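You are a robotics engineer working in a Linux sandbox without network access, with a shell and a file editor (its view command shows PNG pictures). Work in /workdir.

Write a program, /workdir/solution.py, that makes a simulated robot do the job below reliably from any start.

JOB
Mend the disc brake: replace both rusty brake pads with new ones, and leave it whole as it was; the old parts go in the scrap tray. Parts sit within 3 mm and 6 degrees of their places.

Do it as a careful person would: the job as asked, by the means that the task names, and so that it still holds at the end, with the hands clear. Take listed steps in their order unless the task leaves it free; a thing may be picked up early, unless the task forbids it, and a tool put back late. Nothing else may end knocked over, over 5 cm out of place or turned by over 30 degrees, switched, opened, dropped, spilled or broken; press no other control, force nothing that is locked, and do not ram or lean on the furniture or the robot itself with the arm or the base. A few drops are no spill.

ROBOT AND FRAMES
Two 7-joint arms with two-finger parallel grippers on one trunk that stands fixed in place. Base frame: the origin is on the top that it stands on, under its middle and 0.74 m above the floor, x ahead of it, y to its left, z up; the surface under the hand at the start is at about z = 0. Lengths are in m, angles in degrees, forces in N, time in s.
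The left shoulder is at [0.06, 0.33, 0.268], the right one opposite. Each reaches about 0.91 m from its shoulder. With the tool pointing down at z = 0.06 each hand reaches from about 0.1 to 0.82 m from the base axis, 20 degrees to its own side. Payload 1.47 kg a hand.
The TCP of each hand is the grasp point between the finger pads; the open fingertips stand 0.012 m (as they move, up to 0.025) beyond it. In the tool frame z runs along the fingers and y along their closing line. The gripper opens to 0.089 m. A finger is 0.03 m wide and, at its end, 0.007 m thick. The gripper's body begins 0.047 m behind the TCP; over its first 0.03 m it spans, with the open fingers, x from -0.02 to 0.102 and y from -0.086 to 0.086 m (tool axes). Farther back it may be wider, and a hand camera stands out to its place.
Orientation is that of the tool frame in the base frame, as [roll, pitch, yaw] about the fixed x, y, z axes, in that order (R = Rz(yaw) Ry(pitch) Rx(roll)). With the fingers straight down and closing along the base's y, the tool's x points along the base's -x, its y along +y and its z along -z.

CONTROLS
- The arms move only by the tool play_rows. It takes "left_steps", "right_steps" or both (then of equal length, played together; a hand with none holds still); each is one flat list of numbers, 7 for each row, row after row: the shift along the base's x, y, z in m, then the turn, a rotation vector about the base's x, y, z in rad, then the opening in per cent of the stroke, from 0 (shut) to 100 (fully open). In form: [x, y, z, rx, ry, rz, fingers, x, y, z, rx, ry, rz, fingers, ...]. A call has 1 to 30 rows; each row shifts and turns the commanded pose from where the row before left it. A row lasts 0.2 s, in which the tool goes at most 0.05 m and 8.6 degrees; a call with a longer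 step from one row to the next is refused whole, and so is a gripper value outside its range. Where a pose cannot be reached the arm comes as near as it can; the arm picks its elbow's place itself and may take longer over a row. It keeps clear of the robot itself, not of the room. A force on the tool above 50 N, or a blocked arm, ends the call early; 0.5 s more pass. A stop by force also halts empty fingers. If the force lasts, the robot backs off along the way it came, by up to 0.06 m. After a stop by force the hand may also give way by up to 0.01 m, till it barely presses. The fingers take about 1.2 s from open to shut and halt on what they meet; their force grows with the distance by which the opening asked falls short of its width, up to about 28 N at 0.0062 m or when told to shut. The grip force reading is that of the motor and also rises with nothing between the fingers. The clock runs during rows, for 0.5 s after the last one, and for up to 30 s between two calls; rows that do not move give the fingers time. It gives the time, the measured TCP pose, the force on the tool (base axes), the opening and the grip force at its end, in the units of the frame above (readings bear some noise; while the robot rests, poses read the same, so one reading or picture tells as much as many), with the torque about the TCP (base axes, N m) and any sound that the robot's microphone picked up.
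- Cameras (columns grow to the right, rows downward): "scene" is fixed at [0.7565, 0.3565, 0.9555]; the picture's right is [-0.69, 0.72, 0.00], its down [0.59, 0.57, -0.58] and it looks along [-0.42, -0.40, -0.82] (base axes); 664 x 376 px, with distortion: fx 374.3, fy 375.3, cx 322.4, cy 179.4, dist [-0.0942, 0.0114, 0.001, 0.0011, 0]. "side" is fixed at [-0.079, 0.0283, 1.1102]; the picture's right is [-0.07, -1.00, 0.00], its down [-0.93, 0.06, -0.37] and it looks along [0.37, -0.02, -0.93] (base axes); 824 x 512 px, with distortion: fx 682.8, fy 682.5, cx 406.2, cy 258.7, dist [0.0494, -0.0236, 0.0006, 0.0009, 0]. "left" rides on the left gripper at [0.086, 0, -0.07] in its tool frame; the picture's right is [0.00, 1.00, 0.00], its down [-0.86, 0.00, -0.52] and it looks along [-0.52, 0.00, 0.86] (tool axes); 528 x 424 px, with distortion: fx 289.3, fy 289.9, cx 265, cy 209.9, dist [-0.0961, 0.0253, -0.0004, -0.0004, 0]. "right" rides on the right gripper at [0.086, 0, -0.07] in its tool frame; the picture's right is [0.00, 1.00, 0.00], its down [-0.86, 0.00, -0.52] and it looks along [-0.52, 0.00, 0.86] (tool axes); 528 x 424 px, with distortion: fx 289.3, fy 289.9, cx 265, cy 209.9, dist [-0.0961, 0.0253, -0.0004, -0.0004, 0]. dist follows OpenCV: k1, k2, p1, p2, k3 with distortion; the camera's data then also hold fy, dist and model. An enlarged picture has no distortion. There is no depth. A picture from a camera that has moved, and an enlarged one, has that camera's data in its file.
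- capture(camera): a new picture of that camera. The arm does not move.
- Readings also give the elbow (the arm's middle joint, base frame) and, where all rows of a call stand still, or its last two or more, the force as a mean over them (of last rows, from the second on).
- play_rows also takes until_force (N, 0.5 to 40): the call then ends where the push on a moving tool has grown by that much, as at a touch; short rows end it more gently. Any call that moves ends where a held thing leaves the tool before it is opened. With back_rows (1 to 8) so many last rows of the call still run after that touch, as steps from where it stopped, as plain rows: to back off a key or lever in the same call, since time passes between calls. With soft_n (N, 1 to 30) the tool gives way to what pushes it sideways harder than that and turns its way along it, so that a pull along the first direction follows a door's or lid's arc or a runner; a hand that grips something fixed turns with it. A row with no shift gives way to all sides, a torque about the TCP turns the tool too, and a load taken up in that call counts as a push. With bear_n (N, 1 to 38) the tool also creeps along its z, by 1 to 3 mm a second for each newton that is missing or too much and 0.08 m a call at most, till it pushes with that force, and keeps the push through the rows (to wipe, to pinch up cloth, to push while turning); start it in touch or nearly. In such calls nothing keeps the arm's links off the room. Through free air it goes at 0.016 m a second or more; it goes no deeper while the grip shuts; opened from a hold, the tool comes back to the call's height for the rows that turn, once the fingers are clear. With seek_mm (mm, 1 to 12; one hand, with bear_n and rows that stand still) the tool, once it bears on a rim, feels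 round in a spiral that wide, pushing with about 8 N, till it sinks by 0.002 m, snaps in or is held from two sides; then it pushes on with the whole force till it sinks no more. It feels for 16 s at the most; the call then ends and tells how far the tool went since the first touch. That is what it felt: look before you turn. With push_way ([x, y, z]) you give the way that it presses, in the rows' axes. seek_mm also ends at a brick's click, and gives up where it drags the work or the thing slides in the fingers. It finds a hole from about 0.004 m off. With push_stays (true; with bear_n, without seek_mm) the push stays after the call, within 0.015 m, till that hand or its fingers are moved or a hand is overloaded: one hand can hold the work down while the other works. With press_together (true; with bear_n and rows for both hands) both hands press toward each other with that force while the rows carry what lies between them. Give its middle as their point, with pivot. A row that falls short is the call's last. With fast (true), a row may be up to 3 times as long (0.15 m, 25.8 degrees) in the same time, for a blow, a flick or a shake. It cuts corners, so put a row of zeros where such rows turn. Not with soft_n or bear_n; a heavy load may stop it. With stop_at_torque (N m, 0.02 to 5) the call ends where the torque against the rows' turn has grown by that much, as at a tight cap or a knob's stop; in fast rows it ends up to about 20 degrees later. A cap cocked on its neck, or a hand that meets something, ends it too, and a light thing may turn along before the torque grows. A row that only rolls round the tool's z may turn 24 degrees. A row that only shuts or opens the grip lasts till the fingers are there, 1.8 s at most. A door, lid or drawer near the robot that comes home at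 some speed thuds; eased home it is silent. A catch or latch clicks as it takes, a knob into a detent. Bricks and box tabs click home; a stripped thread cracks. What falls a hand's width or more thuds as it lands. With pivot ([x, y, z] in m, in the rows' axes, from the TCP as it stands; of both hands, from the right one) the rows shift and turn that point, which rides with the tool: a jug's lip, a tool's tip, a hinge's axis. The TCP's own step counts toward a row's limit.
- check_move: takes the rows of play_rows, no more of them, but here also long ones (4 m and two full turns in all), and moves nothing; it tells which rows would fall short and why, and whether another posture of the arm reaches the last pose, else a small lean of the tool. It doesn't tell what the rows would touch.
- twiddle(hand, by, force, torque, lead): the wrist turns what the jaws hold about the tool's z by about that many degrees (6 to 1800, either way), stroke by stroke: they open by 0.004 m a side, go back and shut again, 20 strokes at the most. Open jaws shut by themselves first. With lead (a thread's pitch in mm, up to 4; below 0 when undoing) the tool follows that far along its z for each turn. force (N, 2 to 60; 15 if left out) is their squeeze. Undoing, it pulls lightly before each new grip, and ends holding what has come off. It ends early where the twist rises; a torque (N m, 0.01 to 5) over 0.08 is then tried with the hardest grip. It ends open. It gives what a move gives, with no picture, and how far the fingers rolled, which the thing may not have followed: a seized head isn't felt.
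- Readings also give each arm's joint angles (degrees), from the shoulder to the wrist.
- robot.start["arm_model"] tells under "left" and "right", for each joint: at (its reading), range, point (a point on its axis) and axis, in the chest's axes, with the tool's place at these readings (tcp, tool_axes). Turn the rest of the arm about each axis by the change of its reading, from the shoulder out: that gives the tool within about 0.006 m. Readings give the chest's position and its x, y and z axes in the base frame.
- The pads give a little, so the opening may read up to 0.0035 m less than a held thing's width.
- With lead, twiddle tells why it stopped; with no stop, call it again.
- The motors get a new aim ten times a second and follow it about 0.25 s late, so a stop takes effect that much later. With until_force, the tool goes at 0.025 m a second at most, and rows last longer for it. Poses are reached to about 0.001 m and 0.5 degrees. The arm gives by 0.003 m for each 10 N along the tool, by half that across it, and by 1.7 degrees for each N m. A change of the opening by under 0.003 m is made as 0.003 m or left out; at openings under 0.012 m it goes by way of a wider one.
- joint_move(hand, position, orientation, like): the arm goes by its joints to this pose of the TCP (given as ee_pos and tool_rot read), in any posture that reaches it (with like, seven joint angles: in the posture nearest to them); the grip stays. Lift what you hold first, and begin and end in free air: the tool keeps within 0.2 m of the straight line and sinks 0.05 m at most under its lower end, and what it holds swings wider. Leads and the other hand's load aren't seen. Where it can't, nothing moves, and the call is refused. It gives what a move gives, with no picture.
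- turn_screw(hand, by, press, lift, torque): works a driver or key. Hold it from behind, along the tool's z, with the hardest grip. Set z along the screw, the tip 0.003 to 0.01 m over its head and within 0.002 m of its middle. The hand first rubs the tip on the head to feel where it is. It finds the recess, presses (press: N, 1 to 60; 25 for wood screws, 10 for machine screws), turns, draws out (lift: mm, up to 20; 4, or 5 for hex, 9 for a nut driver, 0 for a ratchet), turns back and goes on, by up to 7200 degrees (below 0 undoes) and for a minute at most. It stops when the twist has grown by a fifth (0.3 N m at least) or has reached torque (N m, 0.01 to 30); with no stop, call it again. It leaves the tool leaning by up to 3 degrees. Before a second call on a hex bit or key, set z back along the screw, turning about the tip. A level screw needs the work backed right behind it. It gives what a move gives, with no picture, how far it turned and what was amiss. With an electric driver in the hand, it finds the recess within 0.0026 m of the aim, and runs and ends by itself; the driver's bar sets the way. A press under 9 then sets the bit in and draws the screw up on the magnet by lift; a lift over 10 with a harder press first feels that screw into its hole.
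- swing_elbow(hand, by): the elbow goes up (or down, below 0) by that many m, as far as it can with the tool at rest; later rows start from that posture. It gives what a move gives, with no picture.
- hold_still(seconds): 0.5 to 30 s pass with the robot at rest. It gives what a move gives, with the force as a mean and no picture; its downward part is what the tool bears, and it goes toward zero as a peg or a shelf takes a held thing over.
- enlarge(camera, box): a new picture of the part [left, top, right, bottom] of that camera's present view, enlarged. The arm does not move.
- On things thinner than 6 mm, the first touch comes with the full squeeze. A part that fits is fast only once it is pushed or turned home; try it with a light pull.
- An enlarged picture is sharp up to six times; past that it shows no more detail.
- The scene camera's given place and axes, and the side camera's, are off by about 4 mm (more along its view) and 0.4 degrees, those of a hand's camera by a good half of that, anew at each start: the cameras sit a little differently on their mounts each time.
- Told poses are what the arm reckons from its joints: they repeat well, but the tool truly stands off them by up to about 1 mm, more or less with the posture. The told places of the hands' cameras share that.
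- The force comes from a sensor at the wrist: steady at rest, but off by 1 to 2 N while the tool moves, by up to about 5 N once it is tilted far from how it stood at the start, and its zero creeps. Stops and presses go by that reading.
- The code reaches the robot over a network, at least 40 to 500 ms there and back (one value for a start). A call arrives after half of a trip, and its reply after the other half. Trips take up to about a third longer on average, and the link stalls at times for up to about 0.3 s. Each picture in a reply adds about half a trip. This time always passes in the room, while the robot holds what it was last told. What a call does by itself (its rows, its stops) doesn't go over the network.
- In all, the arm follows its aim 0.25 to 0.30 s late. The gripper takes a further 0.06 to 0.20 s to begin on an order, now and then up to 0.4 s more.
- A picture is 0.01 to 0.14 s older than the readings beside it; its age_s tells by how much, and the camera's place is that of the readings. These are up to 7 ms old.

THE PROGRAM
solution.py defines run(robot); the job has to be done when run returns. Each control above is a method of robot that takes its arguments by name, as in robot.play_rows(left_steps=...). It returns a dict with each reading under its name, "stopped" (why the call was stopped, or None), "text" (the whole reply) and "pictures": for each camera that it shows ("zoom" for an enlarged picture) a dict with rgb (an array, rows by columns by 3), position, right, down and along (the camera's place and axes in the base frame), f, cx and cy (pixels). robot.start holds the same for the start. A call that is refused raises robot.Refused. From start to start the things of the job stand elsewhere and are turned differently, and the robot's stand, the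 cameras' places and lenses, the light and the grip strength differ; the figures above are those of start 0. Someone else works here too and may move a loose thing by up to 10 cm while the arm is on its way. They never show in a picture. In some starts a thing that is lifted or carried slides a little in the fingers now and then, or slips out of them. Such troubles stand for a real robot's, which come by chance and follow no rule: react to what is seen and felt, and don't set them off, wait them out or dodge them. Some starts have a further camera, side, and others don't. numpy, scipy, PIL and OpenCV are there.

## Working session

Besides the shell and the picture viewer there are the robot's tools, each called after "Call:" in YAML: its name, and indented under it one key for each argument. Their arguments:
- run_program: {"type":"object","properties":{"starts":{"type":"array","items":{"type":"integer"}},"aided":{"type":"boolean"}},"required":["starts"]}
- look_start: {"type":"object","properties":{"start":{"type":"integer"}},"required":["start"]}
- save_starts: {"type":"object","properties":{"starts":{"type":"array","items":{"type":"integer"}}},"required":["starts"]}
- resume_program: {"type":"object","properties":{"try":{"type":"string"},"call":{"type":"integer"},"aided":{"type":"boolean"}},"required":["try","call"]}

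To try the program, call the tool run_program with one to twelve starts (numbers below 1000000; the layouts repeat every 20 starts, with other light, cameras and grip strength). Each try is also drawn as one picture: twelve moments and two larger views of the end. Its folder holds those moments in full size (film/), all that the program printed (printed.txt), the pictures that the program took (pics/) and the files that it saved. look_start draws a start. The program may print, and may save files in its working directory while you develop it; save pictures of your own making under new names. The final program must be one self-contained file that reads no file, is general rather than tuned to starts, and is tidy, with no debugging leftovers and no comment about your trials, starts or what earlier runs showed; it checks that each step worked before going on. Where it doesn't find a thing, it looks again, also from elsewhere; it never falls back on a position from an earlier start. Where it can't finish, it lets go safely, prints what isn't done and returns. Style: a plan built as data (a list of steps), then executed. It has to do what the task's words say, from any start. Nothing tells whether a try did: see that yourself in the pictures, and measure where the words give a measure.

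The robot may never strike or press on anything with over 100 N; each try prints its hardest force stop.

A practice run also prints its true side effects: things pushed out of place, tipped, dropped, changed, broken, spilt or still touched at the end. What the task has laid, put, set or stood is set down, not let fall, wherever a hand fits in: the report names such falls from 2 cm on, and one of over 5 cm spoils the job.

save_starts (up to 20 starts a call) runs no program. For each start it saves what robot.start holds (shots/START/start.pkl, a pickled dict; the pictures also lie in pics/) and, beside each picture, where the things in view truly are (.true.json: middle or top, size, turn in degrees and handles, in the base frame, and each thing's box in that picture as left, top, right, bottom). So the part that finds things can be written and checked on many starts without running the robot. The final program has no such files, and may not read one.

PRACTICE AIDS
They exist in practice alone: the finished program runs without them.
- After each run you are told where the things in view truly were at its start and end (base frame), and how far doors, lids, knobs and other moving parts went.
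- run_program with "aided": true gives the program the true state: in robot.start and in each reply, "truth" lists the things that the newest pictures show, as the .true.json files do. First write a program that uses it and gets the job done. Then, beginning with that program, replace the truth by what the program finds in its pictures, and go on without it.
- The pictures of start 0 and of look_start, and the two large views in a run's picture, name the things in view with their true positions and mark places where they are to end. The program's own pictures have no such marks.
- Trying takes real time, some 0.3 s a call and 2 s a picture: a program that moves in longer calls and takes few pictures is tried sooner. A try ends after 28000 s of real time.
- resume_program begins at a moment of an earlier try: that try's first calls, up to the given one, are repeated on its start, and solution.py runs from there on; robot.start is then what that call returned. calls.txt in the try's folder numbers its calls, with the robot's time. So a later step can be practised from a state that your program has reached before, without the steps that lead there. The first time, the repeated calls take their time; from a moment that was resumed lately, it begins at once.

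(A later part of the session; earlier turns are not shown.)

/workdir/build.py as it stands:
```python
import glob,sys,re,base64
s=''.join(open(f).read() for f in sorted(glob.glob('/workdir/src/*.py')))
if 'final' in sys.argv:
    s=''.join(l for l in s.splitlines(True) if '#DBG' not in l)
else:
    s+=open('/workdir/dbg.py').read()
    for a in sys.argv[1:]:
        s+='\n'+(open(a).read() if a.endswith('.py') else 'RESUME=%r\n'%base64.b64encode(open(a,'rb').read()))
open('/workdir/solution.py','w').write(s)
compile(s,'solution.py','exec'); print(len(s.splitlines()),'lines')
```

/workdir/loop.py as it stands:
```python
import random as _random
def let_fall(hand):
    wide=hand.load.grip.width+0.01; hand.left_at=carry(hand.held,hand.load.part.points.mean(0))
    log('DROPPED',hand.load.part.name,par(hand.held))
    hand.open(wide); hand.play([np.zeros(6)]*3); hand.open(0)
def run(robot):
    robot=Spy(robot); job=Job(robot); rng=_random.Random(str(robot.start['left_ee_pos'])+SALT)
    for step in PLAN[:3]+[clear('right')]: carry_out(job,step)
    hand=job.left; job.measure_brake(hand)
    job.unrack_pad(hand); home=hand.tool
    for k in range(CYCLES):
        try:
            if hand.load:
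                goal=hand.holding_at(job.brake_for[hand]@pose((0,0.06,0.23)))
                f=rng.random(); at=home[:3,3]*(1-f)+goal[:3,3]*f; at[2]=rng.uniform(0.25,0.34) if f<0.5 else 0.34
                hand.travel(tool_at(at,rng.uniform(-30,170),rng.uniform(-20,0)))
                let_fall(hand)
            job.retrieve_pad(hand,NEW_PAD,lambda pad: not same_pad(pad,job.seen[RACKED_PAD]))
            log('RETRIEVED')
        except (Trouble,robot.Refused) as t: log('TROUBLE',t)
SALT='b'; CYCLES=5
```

```bash
cd /workdir && cat src/60_plan.py src/35_things.py
```

```text
# ---------------------------------------------------------------- the plan

@dataclass
class Step:
    """One item of the plan. `take`, `do` and `check` are each a method of Job followed by its arguments.

    `take` is skipped while the hand still holds the part; the step counts as done once `check` says so.
    If a `vital` step fails, the later ones cannot be done.
    """
    what: str
    hand: str
    do: tuple
    take: tuple = ()
    check: tuple = ()
    vital: bool = True


def pin_step(verb, side, goal, least, most):
    """A pin slides in the fingers while it binds, so it is gripped afresh and measured for each stretch."""
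    return Step(f"{verb} the {side} pin", "right", take=(Job.take_pin, side), do=(Job.slide_pin, side, goal),
                check=(Job.pin_stands_out, side, least, most))


def draw_back(side):
    """The pin ends clear of both pads, with its tip still resting in the caliper's wall."""
    return [pin_step("loosen", side, 0.028, 0.018, 1),
            pin_step("free", side, PIN_FREE, PIN_BINDS, 1),
            pin_step("park", side, 0.0675, 0.0662, 0.0695)]


def put_back(side):
    return [pin_step("start", side, 0.028, -1, 0.04),
            pin_step("advance", side, 0.005, -1, 0.013),
            Step(f"press the {side} pin home", "right", (Job.press_pin, side),
                 check=(Job.pin_stands_out, side, -1, 0.0005), vital=False)]


def clear(hand):
    return Step(f"clear the {hand} hand", hand, (Job.stand_back,))


PLAN = [
    Step("look round on the left", "left", (Job.look_round, RACKED_PAD)),
    clear("left"),
    Step("look round on the right", "right", (Job.look_round, BRAKE, TRAY)),
    *draw_back("right"),
    *draw_back("left"),
    Step("scrap the near rusty pad", "right",
         take=(Job.take_rusty_pad, "near"), do=(Job.lay_pad, -0.03), check=(Job.tray_holds_more,), vital=False),
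    Step("scrap the far rusty pad", "right",
         take=(Job.take_rusty_pad, "far"), do=(Job.lay_pad, -0.086), check=(Job.tray_holds_more,), vital=False),
    clear("right"),
    Step("fit the first new pad", "left", take=(Job.take_new_pad,), do=(Job.seat_pad,), check=(Job.brake_holds, 1)),
    Step("fit the second new pad", "left", take=(Job.take_new_pad,), do=(Job.seat_pad,), check=(Job.brake_holds, 2)),
    clear("left"),
    *put_back("left"),
    *put_back("right"),
    clear("right"),
]
ATTEMPTS = 6


def carry_out(job, step):
    """Tries a step till its check passes; False if it never does."""
    hand = getattr(job, step.hand)

    def call(method, *arguments):
        try:
            outcome = method(job, hand, *arguments)
            return outcome is None or outcome
        except (Trouble, hand.robot.Refused) as trouble:
            print(f"{step.what}: {trouble}")
            return False

    for _ in range(ATTEMPTS):
        mark(job, step)  #DBG
        worked = (hand.load or not step.take or call(*step.take)) and call(*step.do)
        if not hand.load and (call(*step.check) if step.check else worked):
            hand.left_at = None
            job.failed_grips.clear()
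            return True
    return False


def run(robot):
    robot = Spy(robot)  #DBG
    job, undone = Job(robot), []
    first = restore(job)  #DBG
    for index, step in enumerate(PLAN):
        if not first <= index <= LAST: continue  #DBG
        if not carry_out(job, step):
            undone.append(step)
            carry_out(job, clear(step.hand))
            if step.vital:
                undone += PLAN[index + 1:]
                break
    print("Not done: " + "; ".join(step.what for step in undone) if undone else "Done.")
# The brake: origin on the bench under the caliper, x along the pins away from their heads.
CALIPER_TOP, CALIPER_SIDE = 0.162, 0.0779
CALIPER_OUTLINE = mirrored([(0.040, 0.083), (0.0657, 0.0734), (CALIPER_SIDE, 0.1029), (CALIPER_SIDE, 0.1374),
                            (0.0587, 0.1572), (0.040, CALIPER_TOP)])
CALIPER_EDGES = [
    prism(CALIPER_OUTLINE, -0.0399, 0.0399, (1, -1, 0), 0.003).where(
        lambda x, y, z: np.where(z > 0.1565, abs(y) > 0.02, (abs(y) > 0.042) & (x < 0.02))),
    lines([((end * 0.026, side * 0.019, CALIPER_TOP), (end * 0.026, side * 0.038, CALIPER_TOP), (-end, 0, 0))
           for end in (-1, 1) for side in (-1, 1)]
          + [((-0.018, side * 0.0403, CALIPER_TOP), (0.018, side * 0.0403, CALIPER_TOP), (0, -side, 0))
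             for side in (-1, 1)], (0.6, 0.2, 0.2))]
CALIPER_LOOK = Pattern([
    (red, 1, np.concatenate([grid([-0.036, -0.012, 0.012, 0.036], [-0.048, 0.048], [0.159]),
                             grid([-0.036, -0.012, 0.012, 0.036], [-0.073, 0.073], [0.141]),
                             grid([-0.033, 0.033], [-0.03, 0.03], [CALIPER_TOP])])),
    (red, -1, np.concatenate([grid([0.047], np.linspace(-0.06, 0.06, 7), [CALIPER_TOP]),
                              grid([-0.03, -0.01, 0.01, 0.03], [-0.085, 0.085], [0.14])]))],
    (-0.036, 0.048, 0.159), 0.005)

# A pad: origin in the middle of its plate's foot, x toward its lining, z toward its tab.
PAD_WIDTH, TAB_WIDTH, TAB_MIDDLE, TAB_NECK = 0.0796, 0.028, 0.088, 0.082
PAD_OUTLINE = mirrored([(0.0368, 0), (0.0398, 0.003), (0.0398, 0.0585), (0.0358, 0.0625), (0.017, 0.0625),
                        (0.0138, 0.0655), (0.0138, 0.1095), (0.0098, 0.1135)])
LINING_OUTLINE = mirrored([(0.0335, 0.002), (0.036, 0.0045), (0.036, 0.037), (0.020, 0.0425), (0.001, 0.0435)])
PAD_FACE = np.concatenate([grid([0], [-0.036, -0.02, -0.007, 0.007, 0.02, 0.036], [0.058]),
                           grid([0], [-0.01, 0.01], np.linspace(0.068, 0.108, 5))])
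PAD_SURROUND = np.concatenate([grid([0], [-0.036, -0.028, 0.028, 0.036], [0.072]),
                               grid([0], [-0.02, 0.02], np.linspace(0.075, 0.11, 4)),
                               grid([0], [-0.046, 0.046], [0.035, 0.047, 0.058]), grid([0], [-0.008, 0.008], [0.122])])
PAD_POINTS = grid([-0.0025, 0.0125], [-0.04, -0.02, 0, 0.02, 0.04], [0, 0.02, 0.04, 0.062])
TAB_ROOT = grid([-0.0025, 0.0025], [-0.009, 0, 0.009], [0.072, 0.078, 0.084])
RACK_PITCH = 0.076
PAD_BACK = grid([-0.0025], [-0.025, -0.012, 0.012, 0.025], [0.026, 0.034])


def pad_edges(cue, lining_shows=False, lowest=0, held=False):
    """A pad's outline above `lowest`, less what its lining or the fingers on its tab hide."""
    plate = prism(PAD_OUTLINE, -0.0025, 0.0025, cue).where(
        lambda x, y, z: (z >= max(lowest, 0.03 * lining_shows)) & ~(held & (z > 0.072) & (z < 0.113)))
    lining = prism(LINING_OUTLINE, 0.0025, 0.0125, DARK).where(lambda x, y, z: (z < 0.025) & (z >= lowest))
    return [plate, lining] if lining_shows and len(lining.at) else [plate]


def pad_pattern(colour, step=0.004):
    return Pattern([(colour, 1, PAD_FACE), (colour, -1, PAD_SURROUND)], (0, 0, 0.09), step)


# A pin: origin in the middle of its head's end, x toward its tip.
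PIN_LENGTH, HEAD_LENGTH, HEAD_WIDTH, SHANK_WIDTH = 0.105, 0.024, 0.014, 0.0055
PIN_POINTS = np.concatenate([grid([0, HEAD_LENGTH], [0], [-0.007]), grid(np.linspace(0.04, PIN_LENGTH, 6), [0], [-0.003])])
PIN_LOOK = Pattern([
    (brass, 0.6, grid(np.linspace(0.003, 0.021, 4), [-0.004, 0, 0.004], [0])),
    (brass, -0.8, np.concatenate([grid(np.linspace(0.002, 0.022, 4), [-0.0105, 0.0105], [0]),
                                  grid([-0.007, 0.031], [-0.005, 0.005], [0])])),
    (contrast, 0.4, grid(np.linspace(0.03, 0.1, 12), [-0.0015, 0.0015], [0])),
    (contrast, -0.2, grid(np.linspace(0.035, 0.1, 8), [-0.007, 0.007], [0]))],
    (0.012, 0, 0), 0.002)
HEAD_EDGES = [prism(circle(0.0068), 0.0006, HEAD_LENGTH, BRASS, 0.0012)]
GRIPPED_HEAD_EDGES = [ring(0.006, 0, BRASS).where(lambda x, y, z: z < 0.0045),
                      ring(0.007, HEAD_LENGTH, BRASS, 1).where(lambda x, y, z: z > 0.003)]

# The tray: origin on the bench under its middle, x along it.
FLOOR = 0.004
TRAY_LOOK = Pattern([
    (tray_yellow, 1, np.concatenate([frame(0.103, 0.06, 0.04), frame(0.06, 0.03, FLOOR, 0.03)])),
    (yellow, -1, frame(0.118, 0.076, 0.035))], (0, 0, FLOOR), 0.008)


def walls(half_x, half_y, height, thickness):
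    """The floor and walls of an open box, each as its lowest and highest corner."""
    x, y = half_x - thickness, half_y - thickness
    return [((-x, -y, 0), (x, y, FLOOR)),
            ((-half_x, -half_y, 0), (-x, half_y, height)), ((x, -half_y, 0), (half_x, half_y, height)),
            ((-half_x, -half_y, 0), (half_x, -y, height)), ((-half_x, y, 0), (half_x, half_y, height))]


BRAKE_BOXES = [((-0.07, -0.15, 0), (0.085, 0.15, 0.01)), ((-0.011, -0.132, 0), (0.011, 0.132, 0.1)),
               ((-0.042, -0.08, 0.07), (0.042, 0.08, CALIPER_TOP)), ((-0.065, -0.04, 0.085), (0.061, 0.04, 0.158)),
               ((-0.04, -0.06, 0), (0.085, 0.06, 0.085)), ((-0.135, -0.038, 0.13), (-0.04, 0.038, 0.158))]


@dataclass(eq=False)
class Thing:
    """Something that stands on the bench. `boxes` is the room that it takes up.

    It is looked for by its pattern, in its stance turned by any of the yaws; if it looks alike when turned half
    round, it is found with its x toward `facing`. `vantage` is the tool's pose for a close look at the point `aim`.
    """
    name: str
    boxes: list = ()
    pattern: Pattern = None
    enough: float = 1
    stance: np.ndarray = field(default_factory=pose)
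    yaws: range = range(0, 180, 5)
    facing: float = None
    vantage: np.ndarray = None
    aim: tuple = (0, 0, 0)
    zoom: float = 1

    def faced(self, placement):
        backward = self.facing is not None and abs(wrap(heading(placement[:3, 0]) - self.facing)) > 90
        return placement @ pose(yaw=180 * backward)

    def find(self, view, near, radius, slack=0.0, count=4):
        turns, height = [pose(yaw=yaw) @ self.stance for yaw in self.yaws], carry(self.stance, self.pattern.anchor)[2]
        found = []
        for placement, score in self.pattern.search([view], turns, [height], near, radius, count):
            if all(gap_between(placement, other) > 0.012 for other in found) and score > self.enough - slack - 0.1:  #DBG
                log("   find", self.name, par(placement), round(score, 2))  #DBG
            if score > self.enough - slack and all(gap_between(placement, other) > 0.012 for other in found):
                found.append(self.faced(placement))
        return found


BRAKE = Thing("the brake", BRAKE_BOXES, CALIPER_LOOK, 0.55, yaws=range(-42, 43, 6),
              vantage=tool_at((-0.05, 0, 0.3)), aim=(-0.05, 0, 0.15), zoom=1.5)
TRAY = Thing("the scrap tray", walls(0.11, 0.0675, 0.045, 0.005), TRAY_LOOK, 0.62, facing=-90,
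             vantage=tool_at((0.035, 0, 0.15), pitch=25))
RACKED_PAD = Thing("a new pad", [((-0.008, -0.04, 0), (0.008, 0.04, 0.063)), ((-0.003, -0.014, 0), (0.003, 0.014, 0.114))],
                   pad_pattern(green), 0.88, pose((0, 0, 0.01)), facing=180,
                   vantage=tool_at((0, 0, 0.185), pitch=-20), aim=(0, 0, 0.07), zoom=1.4)
LYING_PIN = Thing("a pin", (), PIN_LOOK, 0.72, pose((0, 0, 0.01), pitch=3), range(0, 360, 5))
RACK = Thing("the pad holder", [((-0.066, -0.066, 0), (0.066, 0.066, 0.006)), ((-0.05, -0.05, 0), (0.05, 0.05, 0.028))])
TABS = Thing("the tabs over the caliper", [((-0.026, -0.014, CALIPER_TOP), (0.026, 0.014, 0.21))])


def clearance(seen, points, ignoring=()):
    """The least distance from the points to the things seen; below 0 inside one of them."""
    least = np.inf
    for thing, placement in seen.items():
        local = carry(inv(placement), points)
        for low, high in () if thing in ignoring else thing.boxes:
            beyond = np.maximum(low - local, local - high)
            least = min(least, (np.linalg.norm(np.maximum(beyond, 0), axis=1) + np.minimum(beyond.max(1), 0)).min())
    return least


# ---------------------------------------------------------------- the parts and the ways to grip them

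STROKE = 0.089
GRIP_DEPTH = 0.013


def fingertips(opening):
    """How far the fingers, which swing on links, reach beyond the TCP."""
    return np.sqrt(0.055 ** 2 - (opening / 2 - 0.009) ** 2) - 0.03


@dataclass(eq=False)
class Grip:
    """The tool's pose in a part's frame, the part's width there, and how much wider the fingers open for it.

    The fingers may go `deeper` where there is room. A `makeshift` grip only serves to shift the part.
    """
    tool: np.ndarray
    width: float
    play: float
    deeper: float = 0
    makeshift: bool = False


def tab_grip(pitch, turned=False):
    """A grip on a pad's tab, with the camera on the side of the pad's back, or of its lining if `turned`."""
    return Grip(tool_at((0, 0, TAB_MIDDLE), 180 * turned, pitch) @ pose((0, 0, -GRIP_DEPTH)), TAB_WIDTH, 0.016)


def tip_grip(at, yaw, pitch, width, play, deeper, makeshift):
    """A grip with the lowest part of the fingertips at a point of the part."""
    corner = 0.011 * np.sign(pitch) * (abs(pitch) < 60)
    return Grip(tool_at(at, yaw, pitch) @ pose((corner, 0, -fingertips(width))), width, play, deeper, makeshift)


PULL_GRIPS = {turned: tab_grip(-35, turned) for turned in (False, True)}
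HEAD_GRIP = Grip(tool_at((0.005, 0, 0.013)), HEAD_WIDTH, 0.016)
FALLEN_PIN_GRIPS = [tip_grip((0.005, 0, -0.003), 0, 0, HEAD_WIDTH, 0.01, 0.007, False)] + [
    tip_grip(at, yaw + flip, pitch, width, 0.008, 0.005, True)
    for (at, yaw, width), flip, pitch in product((((0.012, 0, -0.003), 0, HEAD_WIDTH), ((0.05, 0, 0), 0, SHANK_WIDTH),
                                                  ((0.088, 0, 0.001), 0, SHANK_WIDTH)), (0, 180), (0, -15, -30, 15, 30))
] + [tip_grip((0.012, y, 0.004), yaw, pitch, HEAD_LENGTH, 0.01, 0.003, True)
     for (y, pitch), yaw in product(((0.011, 0), (-0.011, 0), (0, -15), (0, -30), (0, 15), (0, 30)), (90, -90))]
FALLEN_PAD_GRIPS = [tab_grip(pitch, turned) for pitch, turned in product(range(-30, 31, 15), (False, True))] + [
    Grip(tool_at((0, 0, z), flip, pitch) @ pose((0, 0, -fingertips(width))), width, play, 0.004,
         makeshift=z != TAB_NECK or not 45 <= pitch <= 105)
    for (z, width, play), flip, pitch in product(
        ((TAB_NECK, TAB_WIDTH, 0.016), (0.104, TAB_WIDTH, 0.012), (0.035, PAD_WIDTH, 0.009), (0.012, PAD_WIDTH, 0.009)),
        (0, 180), range(-165, 181, 15))]


@dataclass(eq=False)
class Part:
    """Something that is carried, with points over its body, and how to find and grip it should it fall.

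    `glimpse` shows where it may lie, to within `reach`. There its `pattern` is tried in all of the `turns` and
    `heights`, in views enlarged by `zoom`, and the best matches are put to the test with its `edges`.
    """
    name: str
    colour: callable
    points: np.ndarray
    grips: list
    glimpse: Thing
    reach: float
    zoom: float
    pattern: Pattern
    turns: list
    heights: np.ndarray
    edges: list
    freedom: tuple

    def find(self, views, near):
        """Its placements that the views bear out, the surest first."""
        matches = self.pattern.search(views, self.turns, self.heights, near, 1.7 * self.reach, 12)
        fits = [(*fit(self.edges, views, placement, self.freedom), score) for placement, score in matches if score > 0.4]
        fits = sorted(fits, key=lambda entry: -entry[1] - entry[2])
        for placement, support, score in fits[:3]: log("   fallen", self.name, par(placement), round(support, 2), round(score, 2))  #DBG
        found = []
        for placement, support, _ in fits:
            middles = [carry(other, self.pattern.anchor) for other in (placement, *found)]
            if support > 0.65 and all(np.linalg.norm(middle - middles[0]) > 0.03 for middle in middles[1:]):
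                found.append(placement)
        return found


def pad_part(name, colour, cue):
    patch = Pattern([(colour, 1, grid([-0.007, 0.007], [-0.007, 0.007], [0]))], (0, 0, 0), 0.008)
    turns = [pose(yaw=way, pitch=tilt) @ pose(yaw=yaw, pitch=90) for tilt, ways in ((0, 1), (25, 6), (50, 10), (75, 12))
             for way in np.arange(ways) * 360 / ways for yaw in range(0, 360, 15)]
    return Part(name, colour, PAD_POINTS, FALLEN_PAD_GRIPS, Thing(name, (), patch, 0.7, pose((0, 0, 0.02)), range(1)),
                0.07, 1.2, pad_pattern(colour, 0.007), turns, np.arange(0.005, 0.25, 0.02),
                pad_edges(cue, lowest=0.045), (0.01, 0.01, 0.01, 15, 15, 15))


RUSTY_PAD, NEW_PAD = pad_part("a rusty pad", rusty, RUST_ON_YELLOW), pad_part("a new pad", green, GREEN)
PIN = Part("a pin", brass, PIN_POINTS, FALLEN_PIN_GRIPS, LYING_PIN, 0.02, 2.4, PIN_LOOK,
           [pose(yaw=yaw, pitch=pitch) for yaw, pitch in product(range(0, 360, 5), (3, 15, -10))],
           np.arange(0.007, 0.04, 0.006), HEAD_EDGES, (0.003, 0.003, 0.003, 0, 1, 1))
```

```bash
cd /workdir && cat src/20_engine.py src/25_search.py src/30_models.py; cat drop.py ed.py lg.sh l2.py pm.py
```

```text
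# ---------------------------------------------------------------- pictures and model fitting

class View:
    """A picture and its camera, with the camera's own shift and colour cast taken out."""

    def __init__(self, picture, shift=(0, 0, 0), gain=(1, 1, 1)):
        self.axes = np.array([picture[name] for name in ("right", "down", "along")], float)
        self.origin = np.asarray(picture["position"], float) + np.asarray(shift) @ self.axes
        self.focal = np.array([picture["f"], picture.get("fy", picture["f"])], float)
        self.centre = np.array([picture["cx"], picture["cy"]], float)
        self.dist = np.asarray(picture.get("dist", np.zeros(5)), float)
        self.rgb = np.asarray(picture["rgb"], np.float32) * np.float32(gain) / 255
        self.size = np.array(self.rgb.shape[1::-1])

    def project(self, points):
        local = (points - self.origin) @ self.axes.T
        depth = np.maximum(local[..., 2], 1e-3)
        x, y = (np.clip(local[..., i] / depth, -1.5, 1.5) for i in (0, 1))
        k1, k2, p1, p2, k3 = self.dist
        r2 = x * x + y * y
        radial = 1 + r2 * (k1 + r2 * (k2 + r2 * k3))
        bent = np.stack([x * radial + 2 * p1 * x * y + p2 * (r2 + 2 * x * x),
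                         y * radial + 2 * p2 * x * y + p1 * (r2 + 2 * y * y)], -1)
        return bent * self.focal + self.centre

    def shows(self, pixels):
        return np.all((pixels > 2) & (pixels < self.size - 3), -1)


def sample(image, pixels):
    return map_coordinates(image, [pixels[..., 1], pixels[..., 0]], order=1, mode="nearest")


@dataclass
class Edges:
    """Points along a model's edges. `cue` weighs red, green and blue so that the body is the higher side."""
    at: np.ndarray
    along: np.ndarray
    out: np.ndarray
    cue: tuple
    faces: np.ndarray = None

    def seen_from(self, eye):
        """Which points count from this eye: the outline if their two faces are known, else all."""
        if self.faces is None:
            return np.ones(len(self.at), bool)
        facing = np.einsum("nkj,nj->nk", self.faces, unit(eye - self.at)) > 0
        return facing[:, 0] != facing[:, 1]

    def placed(self, placement):
        turn = placement[:3, :3].T
        faces = None if self.faces is None else self.faces @ turn
        return Edges(carry(placement, self.at), self.along @ turn, self.out @ turn, self.cue, faces)

    def where(self, keep):
        keep = keep(*self.at.T)
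        faces = None if self.faces is None else self.faces[keep]
        return Edges(self.at[keep], self.along[keep], self.out[keep], self.cue, faces)


def lines(segments, cue, spacing=0.002):
    """Edges from segments (start, end, outward direction) or (start, end, face normal, face normal)."""
    rows = []
    for start, end, *normals in segments:
        start, end = np.array(start, float), np.array(end, float)
        count = max(1, round(np.linalg.norm(end - start) / spacing))
        rows += [(start + (end - start) * (i + 0.5) / count, unit(end - start), np.sum(normals, 0), normals)
                 for i in range(count)]
    at, along, out, faces = (np.array(column, float) for column in zip(*rows))
    return Edges(at, along, unit(out), cue, faces if faces.shape[1] == 2 else None)


def prism(outline, back, front, cue, spacing=0.002):
    """The edges of an anticlockwise (y, z) outline drawn out along x."""
    sides = [unit(np.array([0, b[1] - a[1], a[0] - b[0]])) for a, b in zip(outline, np.roll(outline, -1, 0))]
    segments = []
    for i, (a, b) in enumerate(zip(outline, np.roll(outline, -1, 0))):
        segments += [((back, *a), (back, *b), sides[i], (-1, 0, 0)),
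                     ((front, *a), (front, *b), sides[i], (1, 0, 0))]
        if np.cross(sides[i - 1], sides[i])[0] > 0:
            segments.append(((back, *a), (front, *a), sides[i - 1], sides[i]))
    return lines(segments, cue, spacing)


def circle(radius, count=24):
    angles = np.arange(count) * 2 * np.pi / count
    return radius * np.stack([np.cos(angles), np.sin(angles)], 1)


def ring(radius, x, cue, facing=0):
    """A round edge about the x axis, whose body lies inside it and, if `facing`, behind it."""
    points = circle(radius, count=48)
    return lines([((x, *a), (x, *b), (facing, *unit(a + b))) for a, b in zip(points, np.roll(points, -1, 0))], cue)


def mirrored(half):
    """A whole anticlockwise outline from its +y half, listed from the bottom up."""
    return np.array(half + [(-y, z) for y, z in reversed(half)], float)


def find_edges(view, edges, placement, reach):
    """Looks across each visible edge point, within `reach` m, for the step that its cue describes.

    Returns the points, their normals in the picture, the pixels found and the number of points tried.
    """
    world = edges.placed(placement)
    pixels = view.project(world.at)
    keep = world.seen_from(view.origin) & view.shows(pixels)
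    at, pixels = world.at[keep], pixels[keep]
    tangent = unit(view.project(at + 1e-4 * world.along[keep]) - pixels + 1e-9)
    normal = tangent[:, ::-1] * [1, -1]
    normal *= np.where(np.sum((view.project(at + 1e-4 * world.out[keep]) - pixels) * normal, 1) < 0, -1, 1)[:, None]
    span = max(2.5, reach * view.focal[0] / np.linalg.norm(world.at.mean(0) - view.origin))
    offsets = np.arange(-np.ceil(span) - 2, np.ceil(span) + 2.1, 0.5)
    image = cv2.GaussianBlur(view.rgb @ np.float32(edges.cue), (0, 0), 0.7)
    across = pixels[:, None] + offsets[None, :, None] * normal[:, None]
    profile = sum(sample(image, across + slide * tangent[:, None]) for slide in (-1, 0, 1)) / 3
    drop, offsets = profile[:, :-4] - profile[:, 4:], offsets[2:-2]
    peak = (drop[:, 1:-1] >= drop[:, :-2]) & (drop[:, 1:-1] > drop[:, 2:])
    merit = np.where(peak, drop[:, 1:-1], 0) * np.exp(-0.5 * (offsets[1:-1] / span) ** 2)
    rows, best = np.arange(len(at)), merit.argmax(1) + 1
    low, top, high = (drop[rows, best + i] for i in (-1, 0, 1))
    offset = offsets[best] + 0.25 * (high - low) / np.maximum(2 * top - low - high, 1e-6)
    good = (merit[rows, best - 1] > 0) & (top > 0.035)
    return edges.at[keep][good], normal[good], (pixels + offset[:, None] * normal)[good], len(at)


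def fit(model, views, guess, freedom, reaches=(0.006, 0.004, 0.002, 0.001, 0.001)):
    """Moves a model until its edges lie on the pictures' edges.

    `freedom` is how far it may be expected to move from the guess, along (m) and about (degrees) its own
    axes. Returns the placement and the share of the edge points that the pictures bear out.
    """
    scale = np.concatenate([freedom[:3], np.radians(freedom[3:])])
    values, support = np.zeros(6), 0.0
    for reach in reaches:
        found = [(view, *find_edges(view, edges, guess @ twist(values * scale), reach))
                 for view in views for edges in model]
        tried = sum(entry[4] for entry in found)

        def misses(trial):
            placement = guess @ twist(trial * scale)
            return np.concatenate([np.sum((view.project(carry(placement, at)) - pixels) * normal, 1)
                                   for view, at, normal, pixels, _ in found])

        for _ in range(4):
            miss = misses(values)
            if len(miss) < 12:
                return guess, 0.0
            slope = np.stack([(misses(values + 0.01 * step) - miss) / 0.01 for step in np.eye(6)], 1)
            spread = max(0.6, 1.5 * np.median(np.abs(miss)))
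            weight = min(1, 200 / len(miss)) / spread ** 2 / (1 + (miss / spread) ** 2 / 2) ** 2
            values = values - np.linalg.solve(slope.T @ (slope * weight[:, None]) + np.eye(6),
                                              slope.T @ (weight * miss) + values)
        support = np.sum(np.abs(misses(values)) < 1.5) / tried
    return guess @ twist(values * scale), support


def best_fit(model, view, guesses, freedom, enough=0.9):
    """The best fit from any of the guesses, which are tried in turn until one is good enough."""
    best = (None, -1.0)
    for guess in guesses:
        best = max(best, fit(model, [view], guess, freedom), key=lambda entry: entry[1])
        if best[1] >= enough:
            break
    return best


def ramp(values, low, high):
    return np.clip((values - low) / (high - low), 0, 1)


def hue_mask(view, hue, width, saturation):
    h, s, v = cv2.split(cv2.cvtColor(cv2.GaussianBlur(view.rgb, (0, 0), 0.7), cv2.COLOR_RGB2HSV))
    return (ramp(np.abs(wrap(h - hue)), width + 4, width - 4) * ramp(s, saturation - 0.1, saturation + 0.1)
            * ramp(v, 0.05, 0.1))


def red(view):
    return hue_mask(view, -3, 15, 0.3)


def green(view):
    return hue_mask(view, 140, 35, 0.35)


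def rusty(view):
    return hue_mask(view, 24, 10, 0.45)


def yellow(view):
    return hue_mask(view, 50, 14, 0.45)


def tray_yellow(view):
    """Yellow, with what may hide the tray (dark fingers, a rusty pad) counted as half."""
    hidden = np.maximum(rusty(view), ramp(view.rgb.max(2), 0.3, 0.2))
    return np.maximum(yellow(view), 0.5 * hidden)


def brass(view):
    return hue_mask(view, 47, 15, 0.3)


def contrast(view):
    grey = cv2.GaussianBlur(view.rgb.mean(2), (0, 0), 0.7)
    window = np.ones((3, 3), np.uint8)
    high, low = cv2.dilate(grey, window), cv2.erode(grey, window)
    return ramp((high - low) / (high + 0.15), 0.05, 0.16)


@dataclass
class Pattern:
    """How a thing looks. Each layer is (mask, weight, points); `anchor` is a point on the first layer's colour."""
    layers: list
    anchor: tuple
    step: float

    def looks(self, views, point):
        """Each view with its masks, blurred to suit the pattern's step at that point."""
        looks = []
        for view in views:
            blur = max(0.7, 0.4 * self.step * view.focal[0] / np.linalg.norm(view.origin - point))
            looks.append((view, {mask: cv2.GaussianBlur(mask(view), (0, 0), blur) for mask, _, _ in self.layers}))
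        return looks

    def scores(self, looks, placement, shifts=np.zeros((1, 3))):
        """How well the pictures agree with the placement at each of the shifts: 1 at best, 0 for nothing."""
        total = 0
        for (view, masks), (mask, weight, points) in product(looks, self.layers):
            pixels = view.project(carry(placement, points) + shifts[:, None])
            total = total + weight * np.where(view.shows(pixels), sample(masks[mask], pixels), 0.3).mean(1)
        return total / len(looks)

    def polish(self, looks, placement, axes):
        """Climbs the score by ever smaller shifts along (0 to 2) and turns about (3 to 5) the base's axes."""
        moves = np.diag([self.step] * 3 + [min(0.15, 20 * self.step)] * 3)[axes]
        score = self.scores(looks, placement)[0]
        for size in (1, 1, 1, 0.5, 0.5, 0.5, 0.25, 0.25, 0.125):
            for move in np.concatenate([moves, -moves]) * size:
                middle = pose(carry(placement, self.anchor))
                trial = middle @ twist(move) @ inv(middle) @ placement
                trial_score = self.scores(looks, trial)[0]
                if trial_score > score:
                    placement, score = trial, trial_score
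        return placement, score

    def search(self, views, turns, heights, near, radius, count):
        """The best placements, with their scores, for any of the turns and any of the anchor's heights.

        Given one height, the thing stays level; given more, it is free to settle any way up.
        """
        span = np.arange(-radius, radius, self.step)
        spots = grid(span + near[0], span + near[1], heights)
        looks = self.looks(views, (near[0], near[1], np.mean(heights)))
        votes = 0
        for view, masks in looks:
            pixels = view.project(spots)
            votes = votes + (view.shows(pixels) & (sample(masks[self.layers[0][0]], pixels) > 0.3))
        spots = spots[votes > len(views) / 2]
        if not len(spots):
            return []
        turns = [shifted(turn, *-carry(turn, self.anchor)) for turn in turns]
        table = np.array([self.scores(looks, turn, spots) for turn in turns])
        found = []
        while len(found) < count and table.max() > 0:
            turn, spot = np.unravel_index(table.argmax(), table.shape)
            axes = [0, 1, 5] if len(heights) == 1 else list(range(6))
            found.append(self.polish(looks, shifted(turns[turn], *spots[spot]), axes))
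            table[:, np.linalg.norm(spots - spots[spot], axis=1) < 0.013] = 0
        return sorted(found, key=lambda entry: -entry[1])


def share(view, colour, points):
    """How much of a colour the view has at the points."""
    return sample(colour(view), view.project(points)).mean()


# ---------------------------------------------------------------- the things, in their own frames

DARK = (-0.33, -0.33, -0.33)
GREEN = (-0.7, 1, -0.3)
BRASS = (0, 1, -1)
RUST_ON_YELLOW = (0.6, -1, 0.3)

TOOL_DOWN = pose(roll=180, yaw=180)
CAMERA_ON_TOOL = pose((0.086, 0, -0.07), yaw=90, roll=-31.15)
OPEN_FINGERS = [lines([segment for side in (-1, 1) for segment in (
    ((0.0115, side * 0.04435, 0.0115), (-0.0105, side * 0.04435, 0.0115), (0, -side, 1)),
    ((-0.0142, side * 0.04435, 0.0076), (-0.0142, side * 0.04435, -0.0194), (-1, -side, 0)),
    ((0.0135, side * 0.047, 0.0134), (0.0135, side * 0.051, 0.0134), (0, 0, 1)),
    ((0.0155, side * 0.0517, 0.0106), (0.0155, side * 0.0517, -0.0014), (0, side, 0)),
    ((0.0155, side * 0.0526, -0.0054), (0.0155, side * 0.0526, -0.0214), (0, side, 0)))], DARK, 0.001)]


def tool_at(at, yaw=0, pitch=0):
    """The tool pointing down, then leaned and turned. At yaw 0 its camera is on the -x side."""
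    return pose(at, yaw, pitch) @ TOOL_DOWN


def tool_yaw(tool):
    return heading(tool[:3, 1]) - 90


def lean(tool):
    return np.degrees(np.arccos(np.clip(-tool[2, 2], -1, 1)))


def on_tool(picture):
    """A hand camera's picture, placed in the tool's frame."""
    right, down, along = CAMERA_ON_TOOL[:3, :3].T
    return dict(picture, position=CAMERA_ON_TOOL[:3, 3], right=right, down=down, along=along)


def camera_shift(pictures):
    """How far a hand's camera sits from its told place, in its own axes, judged by the open fingers."""
    fingers, support = fit(OPEN_FINGERS, [View(on_tool(picture)) for picture in pictures], pose(),
                           (0.003, 0.003, 0.003, 0, 0, 0), (0.006, 0.005, 0.003, 0.001, 0.001))
    return -fingers[:3, 3] @ CAMERA_ON_TOOL[:3, :3], support


import random as _random
def _drop(spy,kw):
    job=_state.get('job'); step=_state.get('step')
    if job is None: return
    if 'rng' not in _state: _state['rng']=_random.Random(str(spy.start['left_ee_pos'])+SALT); _state['dropped']=set()
    rng=_state['rng']; side='left' if 'left_steps' in kw else 'right'; hand=getattr(job,side); key=side+'_steps'
    if not hand.load or step in _state['dropped'] or not any(w in step for w in WHERE): return
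    rows=np.array(kw[key]).reshape(-1,7)
    if rng.random()>RATE*(len(rows)+4): return
    _state['dropped'].add(step); k=rng.randrange(len(rows))
    rows=rows[:k+3].copy(); wide=min(100,100*(hand.load.grip.width+0.01)/STROKE); rows[k:,6]=wide
    def go(rows):
        _state['n']+=1; return spy._r.play_rows(**{key:[float(v) for v in np.ravel(rows)]})
    go(rows); go([[0]*6+[wide]]*2); r=dict(go([[0]*6+[0]]))
    log('DROPPED',hand.load.part.name,'at',r[side+'_ee_pos'],'width',r[side+'_gripper_width'])
    r['stopped']='the held thing left the tool'; return r
DROP=_drop; RATE=0.012; WHERE=('scrap','fit'); SALT='a'
LAST=[s.what for s in PLAN].index('fit the second new pad')
def sub(f,a,b):
    s=open(f).read(); assert s.count(a)==1,(f,a,s.count(a)); open(f,'w').write(s.replace(a,b))
def cut(f,a,b,new=''):
    s=open(f).read(); i=s.index(a); j=s.index(b,i); open(f,'w').write(s[:i]+new+s[j:])
G='src/10_geometry.py'; N='src/20_engine.py'; R='src/25_search.py'; M='src/30_models.py'
T='src/35_things.py'; H='src/40_hands.py'; S='src/50_steps.py'; P='src/60_plan.py'
#!/bin/bash
# lg.sh run [from-pattern]
sed -n "/${2:-== scrap the near}/,\$p" runs/$1/log.txt | grep -v "   find\|brake right\|brake left\|pad seated" | sed 's/stopped in row \([0-9]*\) ([a-z]* hand): /r\1 /; s/the force on the tool changed by as much as was asked.*\[(\[/touch [([/; s/\(\.[0-9][0-9][0-9][0-9]\)[0-9]*/\1/g' | cut -c1-${3:-210}
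import sys,re,pickle,os
# log with truth of the nearest moved part after each spot
run=sys.argv[1]; start=sys.argv[2]; name=sys.argv[3] if len(sys.argv)>3 else 'new brake'
on=False; shown=0
for l in open(f'runs/{run}/log.txt'):
    on=on or start in l
    if not on or '   find' in l or 'brake right' in l or 'brake left' in l or 'pad seated' in l: continue
    l=re.sub(r'stopped in row (\d+) \(\w+ hand\): ',r'r\1 ',l.rstrip()); l=re.sub(r'the force on the tool changed by as much as was asked.*\[\(\[','touch [([',l)
    l=re.sub(r'(\.\d{3})\d+',r'\1',l); l=re.sub(r' +',' ',l)
    if 'fallen' in l:
        shown+=1
        if shown>1: continue
    else: shown=0
    m=re.match(r'\[(\d+) ',l)
    if m and ' spot ' in l:
        f=f'runs/{run}/p{int(m[1]):03d}.pkl'
        if os.path.exists(f):
            t=pickle.load(open(f,'rb')).get('truth') or []; t=t['things'] if isinstance(t,dict) else t
            l+=' T '+str([(x['centre'],x['yaw'],x['tilt']) for x in t if name in x['name'] and x['tilt']>3])
    print(l[:190])
import sys,pickle,cv2,numpy as np
from mont import mont
ims=[]
for a in sys.argv[3:]:
    r,n=a.split(':'); p=pickle.load(open(f'runs/{r}/p{int(n):03d}.pkl','rb'))
    im=np.ascontiguousarray((255*(p['rgb'][:,:,::-1]/255)**0.8).astype(np.uint8)); cv2.putText(im,a,(5,20),0,0.6,(255,0,255),2); ims.append(im)
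    t=p.get('truth') or []; t=t['things'] if isinstance(t,dict) else t
    h=p['cam']; print(a,p['state'][h+'_ee_pos'],p['state'][h+'_tool_rot'],p['state'][h+'_ft_torque'],[(x['name'][:3],x['centre'],x['yaw'],x['tilt']) for x in t if ('new br' in x['name'] or 'pin'==x['name'][-3:] and x['centre'][2]<0.12 or 'rusty' in x['name']) and x['tilt']>0])
mont(ims,'v/a.png',int(sys.argv[1]),float(sys.argv[2]))
```

```bash
cd /workdir && python3 build.py loop.py
```

```text
1586 lines
```

Call:
run_program:
  starts: [0,3,5,8,9,14]
  aided: true

```text
start 0: the program ran to its end; ended at 341 s after 218 calls; force stops 1, the hardest at 54 N; side effects: bp pad0 is still touched; bp pad0 was dropped, not set down; picture: runs/029_start0/film.png
truly, at the start (base frame, m): new brake pad middle [0.278, 0.202, 0.067], turned -108.0 degrees; new brake pad middle [0.341, 0.181, 0.067], turned 72.0 degrees; retaining pin middle [0.378, -0.047, 0.15], turned -90.0 degrees; retaining pin middle [0.378, -0.103, 0.15], turned -90.0 degrees; rusty brake pad middle [0.372, -0.075, 0.153], turned -90.0 degrees; rusty brake pad middle [0.408, -0.075, 0.153], turned 90.0 degrees; scrap tray inside top [0.436, -0.372, 0.004], turned -95.0 degrees; pin dish middle [0.27, -0.34, 0.006], turned -90.0 degrees; scrap tray middle [0.436, -0.372, 0.023], turned -95.0 degrees; leaflet middle [0.61, 0.217, 0.133], turned -74.0 degrees
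truly, at the end (base frame, m): new brake pad middle [0.389, -0.177, 0.268], turned 180.0 degrees; new brake pad middle [0.338, 0.184, 0.067], turned 72.0 degrees; retaining pin middle [0.378, -0.047, 0.15], turned -90.0 degrees; retaining pin middle [0.378, -0.103, 0.15], turned -90.0 degrees; rusty brake pad middle [0.372, -0.075, 0.153], turned -90.0 degrees; rusty brake pad middle [0.408, -0.075, 0.153], turned 90.0 degrees; scrap tray inside top [0.436, -0.372, 0.004], turned -95.0 degrees; scrap tray middle [0.436, -0.372, 0.023], turned -95.0 degrees; pin dish middle [0.27, -0.34, 0.006], turned -90.0 degrees; brake fluid bottle middle [0.71, -0.395, 0.109], turned -98.0 degrees

start 3: the program ran to its end; ended at 396 s after 237 calls; force stops 0; side effects: bp pad0 was dropped, not set down; picture: runs/029_start3/film.png
truly, at the start (base frame, m): new brake pad middle [0.239, 0.283, 0.067], turned -97.0 degrees; new brake pad middle [0.305, 0.275, 0.067], turned 83.0 degrees; retaining pin middle [0.328, 0.053, 0.15], turned -90.0 degrees; retaining pin middle [0.328, -0.003, 0.15], turned -90.0 degrees; rusty brake pad middle [0.322, 0.025, 0.153], turned -90.0 degrees; rusty brake pad middle [0.358, 0.025, 0.153], turned 90.0 degrees; scrap tray inside top [0.418, -0.277, 0.004], turned -104.0 degrees; scrap tray middle [0.418, -0.277, 0.023], turned -104.0 degrees; pad holder middle [0.265, 0.28, 0.014], turned -97.0 degrees; pin dish middle [0.22, -0.24, 0.006], turned -90.0 degrees; leaflet middle [0.532, 0.385, 0.133], turned -69.0 degrees; brake fluid bottle middle [0.66, -0.295, 0.109], turned -98.0 degrees
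truly, at the end (base frame, m): new brake pad middle [0.177, 0.331, 0.019], turned -167.0 degrees; new brake pad middle [0.304, 0.276, 0.067], turned 83.0 degrees; retaining pin middle [0.328, 0.053, 0.15], turned -90.0 degrees; retaining pin middle [0.328, -0.003, 0.15], turned -90.0 degrees; rusty brake pad middle [0.322, 0.025, 0.153], turned -90.0 degrees; rusty brake pad middle [0.358, 0.025, 0.153], turned 90.0 degrees; scrap tray inside top [0.418, -0.277, 0.004], turned -104.0 degrees; pad holder middle [0.265, 0.281, 0.014], turned -97.0 degrees; leaflet middle [0.532, 0.385, 0.133], turned -69.0 degrees

start 5: the program ran to its end; ended at 433 s after 262 calls; force stops 0; side effects: bp pad0 is still touched; bp pad0 was dropped, not set down; picture: runs/029_start5/film.png
truly, at the start (base frame, m): new brake pad middle [0.201, 0.245, 0.067], turned -80.0 degrees; new brake pad middle [0.266, 0.256, 0.067], turned 100.0 degrees; retaining pin middle [0.378, 0.053, 0.15], turned -90.0 degrees; retaining pin middle [0.378, -0.003, 0.15], turned -90.0 degrees; rusty brake pad middle [0.372, 0.025, 0.153], turned -90.0 degrees; rusty brake pad middle [0.408, 0.025, 0.153], turned 90.0 degrees; scrap tray inside top [0.495, -0.268, 0.004], turned -51.0 degrees; pad holder middle [0.226, 0.249, 0.014], turned -80.0 degrees
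truly, at the end (base frame, m): new brake pad middle [0.389, -0.086, 0.264], turned 180.0 degrees; new brake pad middle [0.267, 0.253, 0.067], turned 99.0 degrees; retaining pin middle [0.378, 0.053, 0.15], turned -90.0 degrees; retaining pin middle [0.378, -0.003, 0.15], turned -90.0 degrees; rusty brake pad middle [0.372, 0.025, 0.153], turned -90.0 degrees; rusty brake pad middle [0.408, 0.025, 0.153], turned 90.0 degrees; scrap tray inside top [0.495, -0.268, 0.004], turned -51.0 degrees; pin dish middle [0.27, -0.24, 0.006], turned -90.0 degrees; scrap tray middle [0.495, -0.268, 0.023], turned -51.0 degrees; brake fluid bottle middle [0.71, -0.295, 0.109], turned -98.0 degrees

start 8: the program ran to its end; ended at 516 s after 323 calls; force stops 0; side effects: bp pad0 was dropped, not set down; picture: runs/029_start8/film.png
truly, at the start (base frame, m): new brake pad middle [0.222, 0.266, 0.067], turned -113.0 degrees; new brake pad middle [0.283, 0.24, 0.067], turned 67.0 degrees; retaining pin middle [0.378, 0.053, 0.15], turned -90.0 degrees; retaining pin middle [0.378, -0.003, 0.15], turned -90.0 degrees; rusty brake pad middle [0.372, 0.025, 0.153], turned -90.0 degrees; rusty brake pad middle [0.408, 0.025, 0.153], turned 90.0 degrees; scrap tray inside top [0.421, -0.313, 0.004], turned -83.0 degrees; leaflet middle [0.615, 0.347, 0.133], turned -92.0 degrees; pad holder middle [0.246, 0.255, 0.014], turned -113.0 degrees
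truly, at the end (base frame, m): new brake pad middle [0.279, 0.204, 0.048], turned 83.0 degrees; new brake pad middle [0.271, 0.249, 0.067], turned 64.0 degrees; retaining pin middle [0.378, 0.053, 0.15], turned -90.0 degrees; retaining pin middle [0.378, -0.003, 0.15], turned -90.0 degrees; rusty brake pad middle [0.372, 0.025, 0.153], turned -90.0 degrees; rusty brake pad middle [0.408, 0.025, 0.153], turned 90.0 degrees; scrap tray inside top [0.421, -0.313, 0.004], turned -83.0 degrees; pin dish middle [0.27, -0.24, 0.006], turned -90.0 degrees; scrap tray middle [0.421, -0.313, 0.023], turned -83.0 degrees

start 9: the program ran to its end; ended at 527 s after 306 calls; force stops 0; side effects: bp pad0 is still touched; bp pad0 was dropped, not set down; picture: runs/029_start9/film.png
truly, at the start (base frame, m): new brake pad middle [0.291, 0.283, 0.067], turned -115.0 degrees; new brake pad middle [0.351, 0.255, 0.067], turned 65.0 degrees; retaining pin middle [0.328, 0.003, 0.15], turned -90.0 degrees; retaining pin middle [0.328, -0.053, 0.15], turned -90.0 degrees; rusty brake pad middle [0.322, -0.025, 0.153], turned -90.0 degrees; rusty brake pad middle [0.358, -0.025, 0.153], turned 90.0 degrees; scrap tray inside top [0.435, -0.313, 0.004], turned -61.0 degrees; pad holder middle [0.315, 0.272, 0.014], turned -115.0 degrees; leaflet middle [0.567, 0.335, 0.133], turned -90.0 degrees; scrap tray middle [0.435, -0.313, 0.023], turned -61.0 degrees
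truly, at the end (base frame, m): new brake pad middle [0.339, -0.137, 0.252], turned 0.0 degrees; new brake pad middle [0.353, 0.278, 0.067], turned 66.0 degrees; retaining pin middle [0.328, 0.003, 0.15], turned -90.0 degrees; retaining pin middle [0.328, -0.053, 0.15], turned -90.0 degrees; rusty brake pad middle [0.322, -0.025, 0.153], turned -90.0 degrees; rusty brake pad middle [0.358, -0.025, 0.153], turned 90.0 degrees; scrap tray inside top [0.435, -0.313, 0.004], turned -61.0 degrees; scrap tray middle [0.435, -0.313, 0.023], turned -61.0 degrees; pin dish middle [0.22, -0.29, 0.006], turned -90.0 degrees; brake fluid bottle middle [0.66, -0.345, 0.109], turned -98.0 degrees

start 14: the program ran to its end; ended at 475 s after 251 calls; force stops 0; side effects: bp pad0 is still touched; bp pad0 was dropped, not set down; picture: runs/029_start14/film.png
truly, at the start (base frame, m): new brake pad middle [0.28, 0.275, 0.067], turned -105.0 degrees; new brake pad middle [0.343, 0.257, 0.067], turned 75.0 degrees; retaining pin middle [0.378, 0.053, 0.15], turned -90.0 degrees; retaining pin middle [0.378, -0.003, 0.15], turned -90.0 degrees; rusty brake pad middle [0.372, 0.025, 0.153], turned -90.0 degrees; rusty brake pad middle [0.408, 0.025, 0.153], turned 90.0 degrees; scrap tray inside top [0.433, -0.277, 0.004], turned -107.0 degrees; pad holder middle [0.305, 0.268, 0.014], turned -105.0 degrees
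truly, at the end (base frame, m): new brake pad middle [0.389, -0.077, 0.269], turned 180.0 degrees; new brake pad middle [0.341, 0.26, 0.067], turned 74.0 degrees; retaining pin middle [0.378, 0.053, 0.15], turned -90.0 degrees; retaining pin middle [0.378, -0.003, 0.15], turned -90.0 degrees; rusty brake pad middle [0.372, 0.025, 0.153], turned -90.0 degrees; rusty brake pad middle [0.408, 0.025, 0.153], turned 90.0 degrees; scrap tray inside top [0.433, -0.277, 0.004], turned -107.0 degrees; scrap tray middle [0.433, -0.277, 0.023], turned -107.0 degrees; pin dish middle [0.27, -0.24, 0.006], turned -90.0 degrees; brake fluid bottle middle [0.71, -0.295, 0.109], turned -98.0 degrees
```

```bash
cd /workdir && for s in 0 3 5 8 9 14; do echo "--- $s"; grep -E "DROPPED|TROUBLE|RETRIEVED|LOST|unwind|STOP.*(50 N|block)" runs/029_start$s/log.txt | sed 's/  */ /g' | cut -c1-170; done
```

```text
--- 0
[30 45s] DROPPED a new pad [ 320.1 112.8 204.4 -0.3 -5. -135.7]
[67 109s] RETRIEVED
[70 116s] DROPPED a new pad [373.1 31.7 234.4 0.5 6.9 172.2]
[109 173s] RETRIEVED
[112 177s] DROPPED a new pad [382.5 3.6 237.6 -0.1 0.9 -75. ]
[149 237s] RETRIEVED
[152 241s] DROPPED a new pad [400. 6. 229. -0.1 -12.6 67.8]
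[181 280s] TROUBLE the fingers did not get hold of a new pad
[218 340s] RETRIEVED
--- 3
[32 49s] DROPPED a new pad [ 324.9 128.1 238.4 0.4 -0.6 -139. ]
[71 114s] RETRIEVED
[74 121s] DROPPED a new pad [303.9 205.9 192.2 0.8 11.2 161. ]
[111 187s] unwind [54.5, -3.1, 16.9, 155.1, -103.7, 6.0, 114.4]
[149 252s] RETRIEVED
[151 257s] DROPPED a new pad [238. 281.6 239.7 1.1 -0.5 -53.7]
[159 268s] unwind [105.1, -90.0, -44.7, 126.4, -32.1, 123.9, -79.6]
[181 308s] TROUBLE the fingers met something on their way to a new pad
[193 320s] unwind [31.3, -74.5, -49.7, 126.9, -27.3, 113.6, -95.7]
[209 352s] TROUBLE the fingers met something on their way to a new pad
[221 364s] unwind [27.6, -70.4, -49.8, 127.7, -25.5, 111.5, -99.9]
[237 396s] TROUBLE the fingers met something on their way to a new pad
--- 5
[27 43s] DROPPED a new pad [382.7 90.9 240.3 0.1 -4.6 -99.5]
[51 84s] TROUBLE the fingers met something on their way to a new pad
[121 207s] RETRIEVED
[123 212s] DROPPED a new pad [371. 103.1 248.2 0.1 7.4 -25.6]
[170 290s] TROUBLE a new pad does not sit well in the fingers
[178 297s] unwind [124.1, -71.4, -58.7, 111.6, -36.0, 113.9, -96.4]
[218 366s] RETRIEVED
[221 370s] DROPPED a new pad [301.2 159.4 233.8 -0.3 -1.6 110. ]
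[262 432s] RETRIEVED
--- 8
[28 41s] DROPPED a new pad [247.3 249. 204.6 -0.3 -15.9 -26.7]
[51 71s] unwind [68.7, -74.9, -31.8, 142.7, -10.7, 116.8, -112.8]
[68 103s] RETRIEVED
[70 107s] DROPPED a new pad [343.4 144.3 240.3 -0.4 -13.5 -32.8]
[109 178s] RETRIEVED
[112 184s] DROPPED a new pad [ 291.8 217.8 208.8 0.7 4. -148.9]
[155 257s] unwind [174.3, -31.8, -87.4, 97.3, -14.2, 98.7, -127.1]
[188 318s] RETRIEVED
[190 322s] DROPPED a new pad [ 400.9 97.4 248.4 0.7 -4.2 -100.1]
[268 453s] RETRIEVED
[271 458s] DROPPED a new pad [294.3 184.2 149.6 -0.3 0.5 49.5]
[285 471s] unwind [89.5, -77.3, -42.8, 134.8, -21.8, 115.0, -96.8]
[323 515s] TROUBLE a new pad was not found
--- 9
[28 44s] DROPPED a new pad [343.5 38.6 239.9 0. -3.2 -88.6]
[103 173s] RETRIEVED
[106 179s] DROPPED a new pad [308.2 191.6 163.3 0.2 -1.2 20.6]
[146 243s] RETRIEVED
[149 250s] DROPPED a new pad [323.5 197.7 141.6 0.2 -13.1 -11.8]
[225 385s] RETRIEVED
[228 392s] DROPPED a new pad [334. 123.7 237. 0.3 -7.6 -29. ]
[237 402s] unwind [118.5, -29.4, -75.8, 105.5, -11.9, 96.8, -128.7]
[262 444s] RETRIEVED
[265 454s] DROPPED a new pad [ 327.6 81.5 243.9 0.4 -12.5 -111.8]
[269 458s] unwind [149.5, 44.3, -123.4, 115.3, 17.8, 91.1, -93.8]
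[306 526s] RETRIEVED
--- 14
[28 46s] DROPPED a new pad [ 357.8 150.9 239.2 -0. -0.8 -102.6]
[67 119s] RETRIEVED
[70 125s] DROPPED a new pad [387.6 95.2 230.7 0. -1.9 48. ]
[74 130s] unwind [146.4, 31.1, -125.2, 113.0, 21.8, 85.0, -116.3]
[97 176s] TROUBLE the fingers met something on their way to a new pad
[133 246s] unwind [0.2, -15.5, 89.2, 149.4, -24.7, 38.8, 119.8]
[170 314s] RETRIEVED
[172 319s] DROPPED a new pad [ 374.2 148.4 251.8 -0.2 -7.1 -154.6]
[209 392s] RETRIEVED
[211 396s] DROPPED a new pad [ 358.2 172.8 247.4 0.1 -3. -126.9]
[251 475s] RETRIEVED
```

```bash
cd /workdir && cp -r src src_v6 && python3 build.py
```

```text
1564 lines
```

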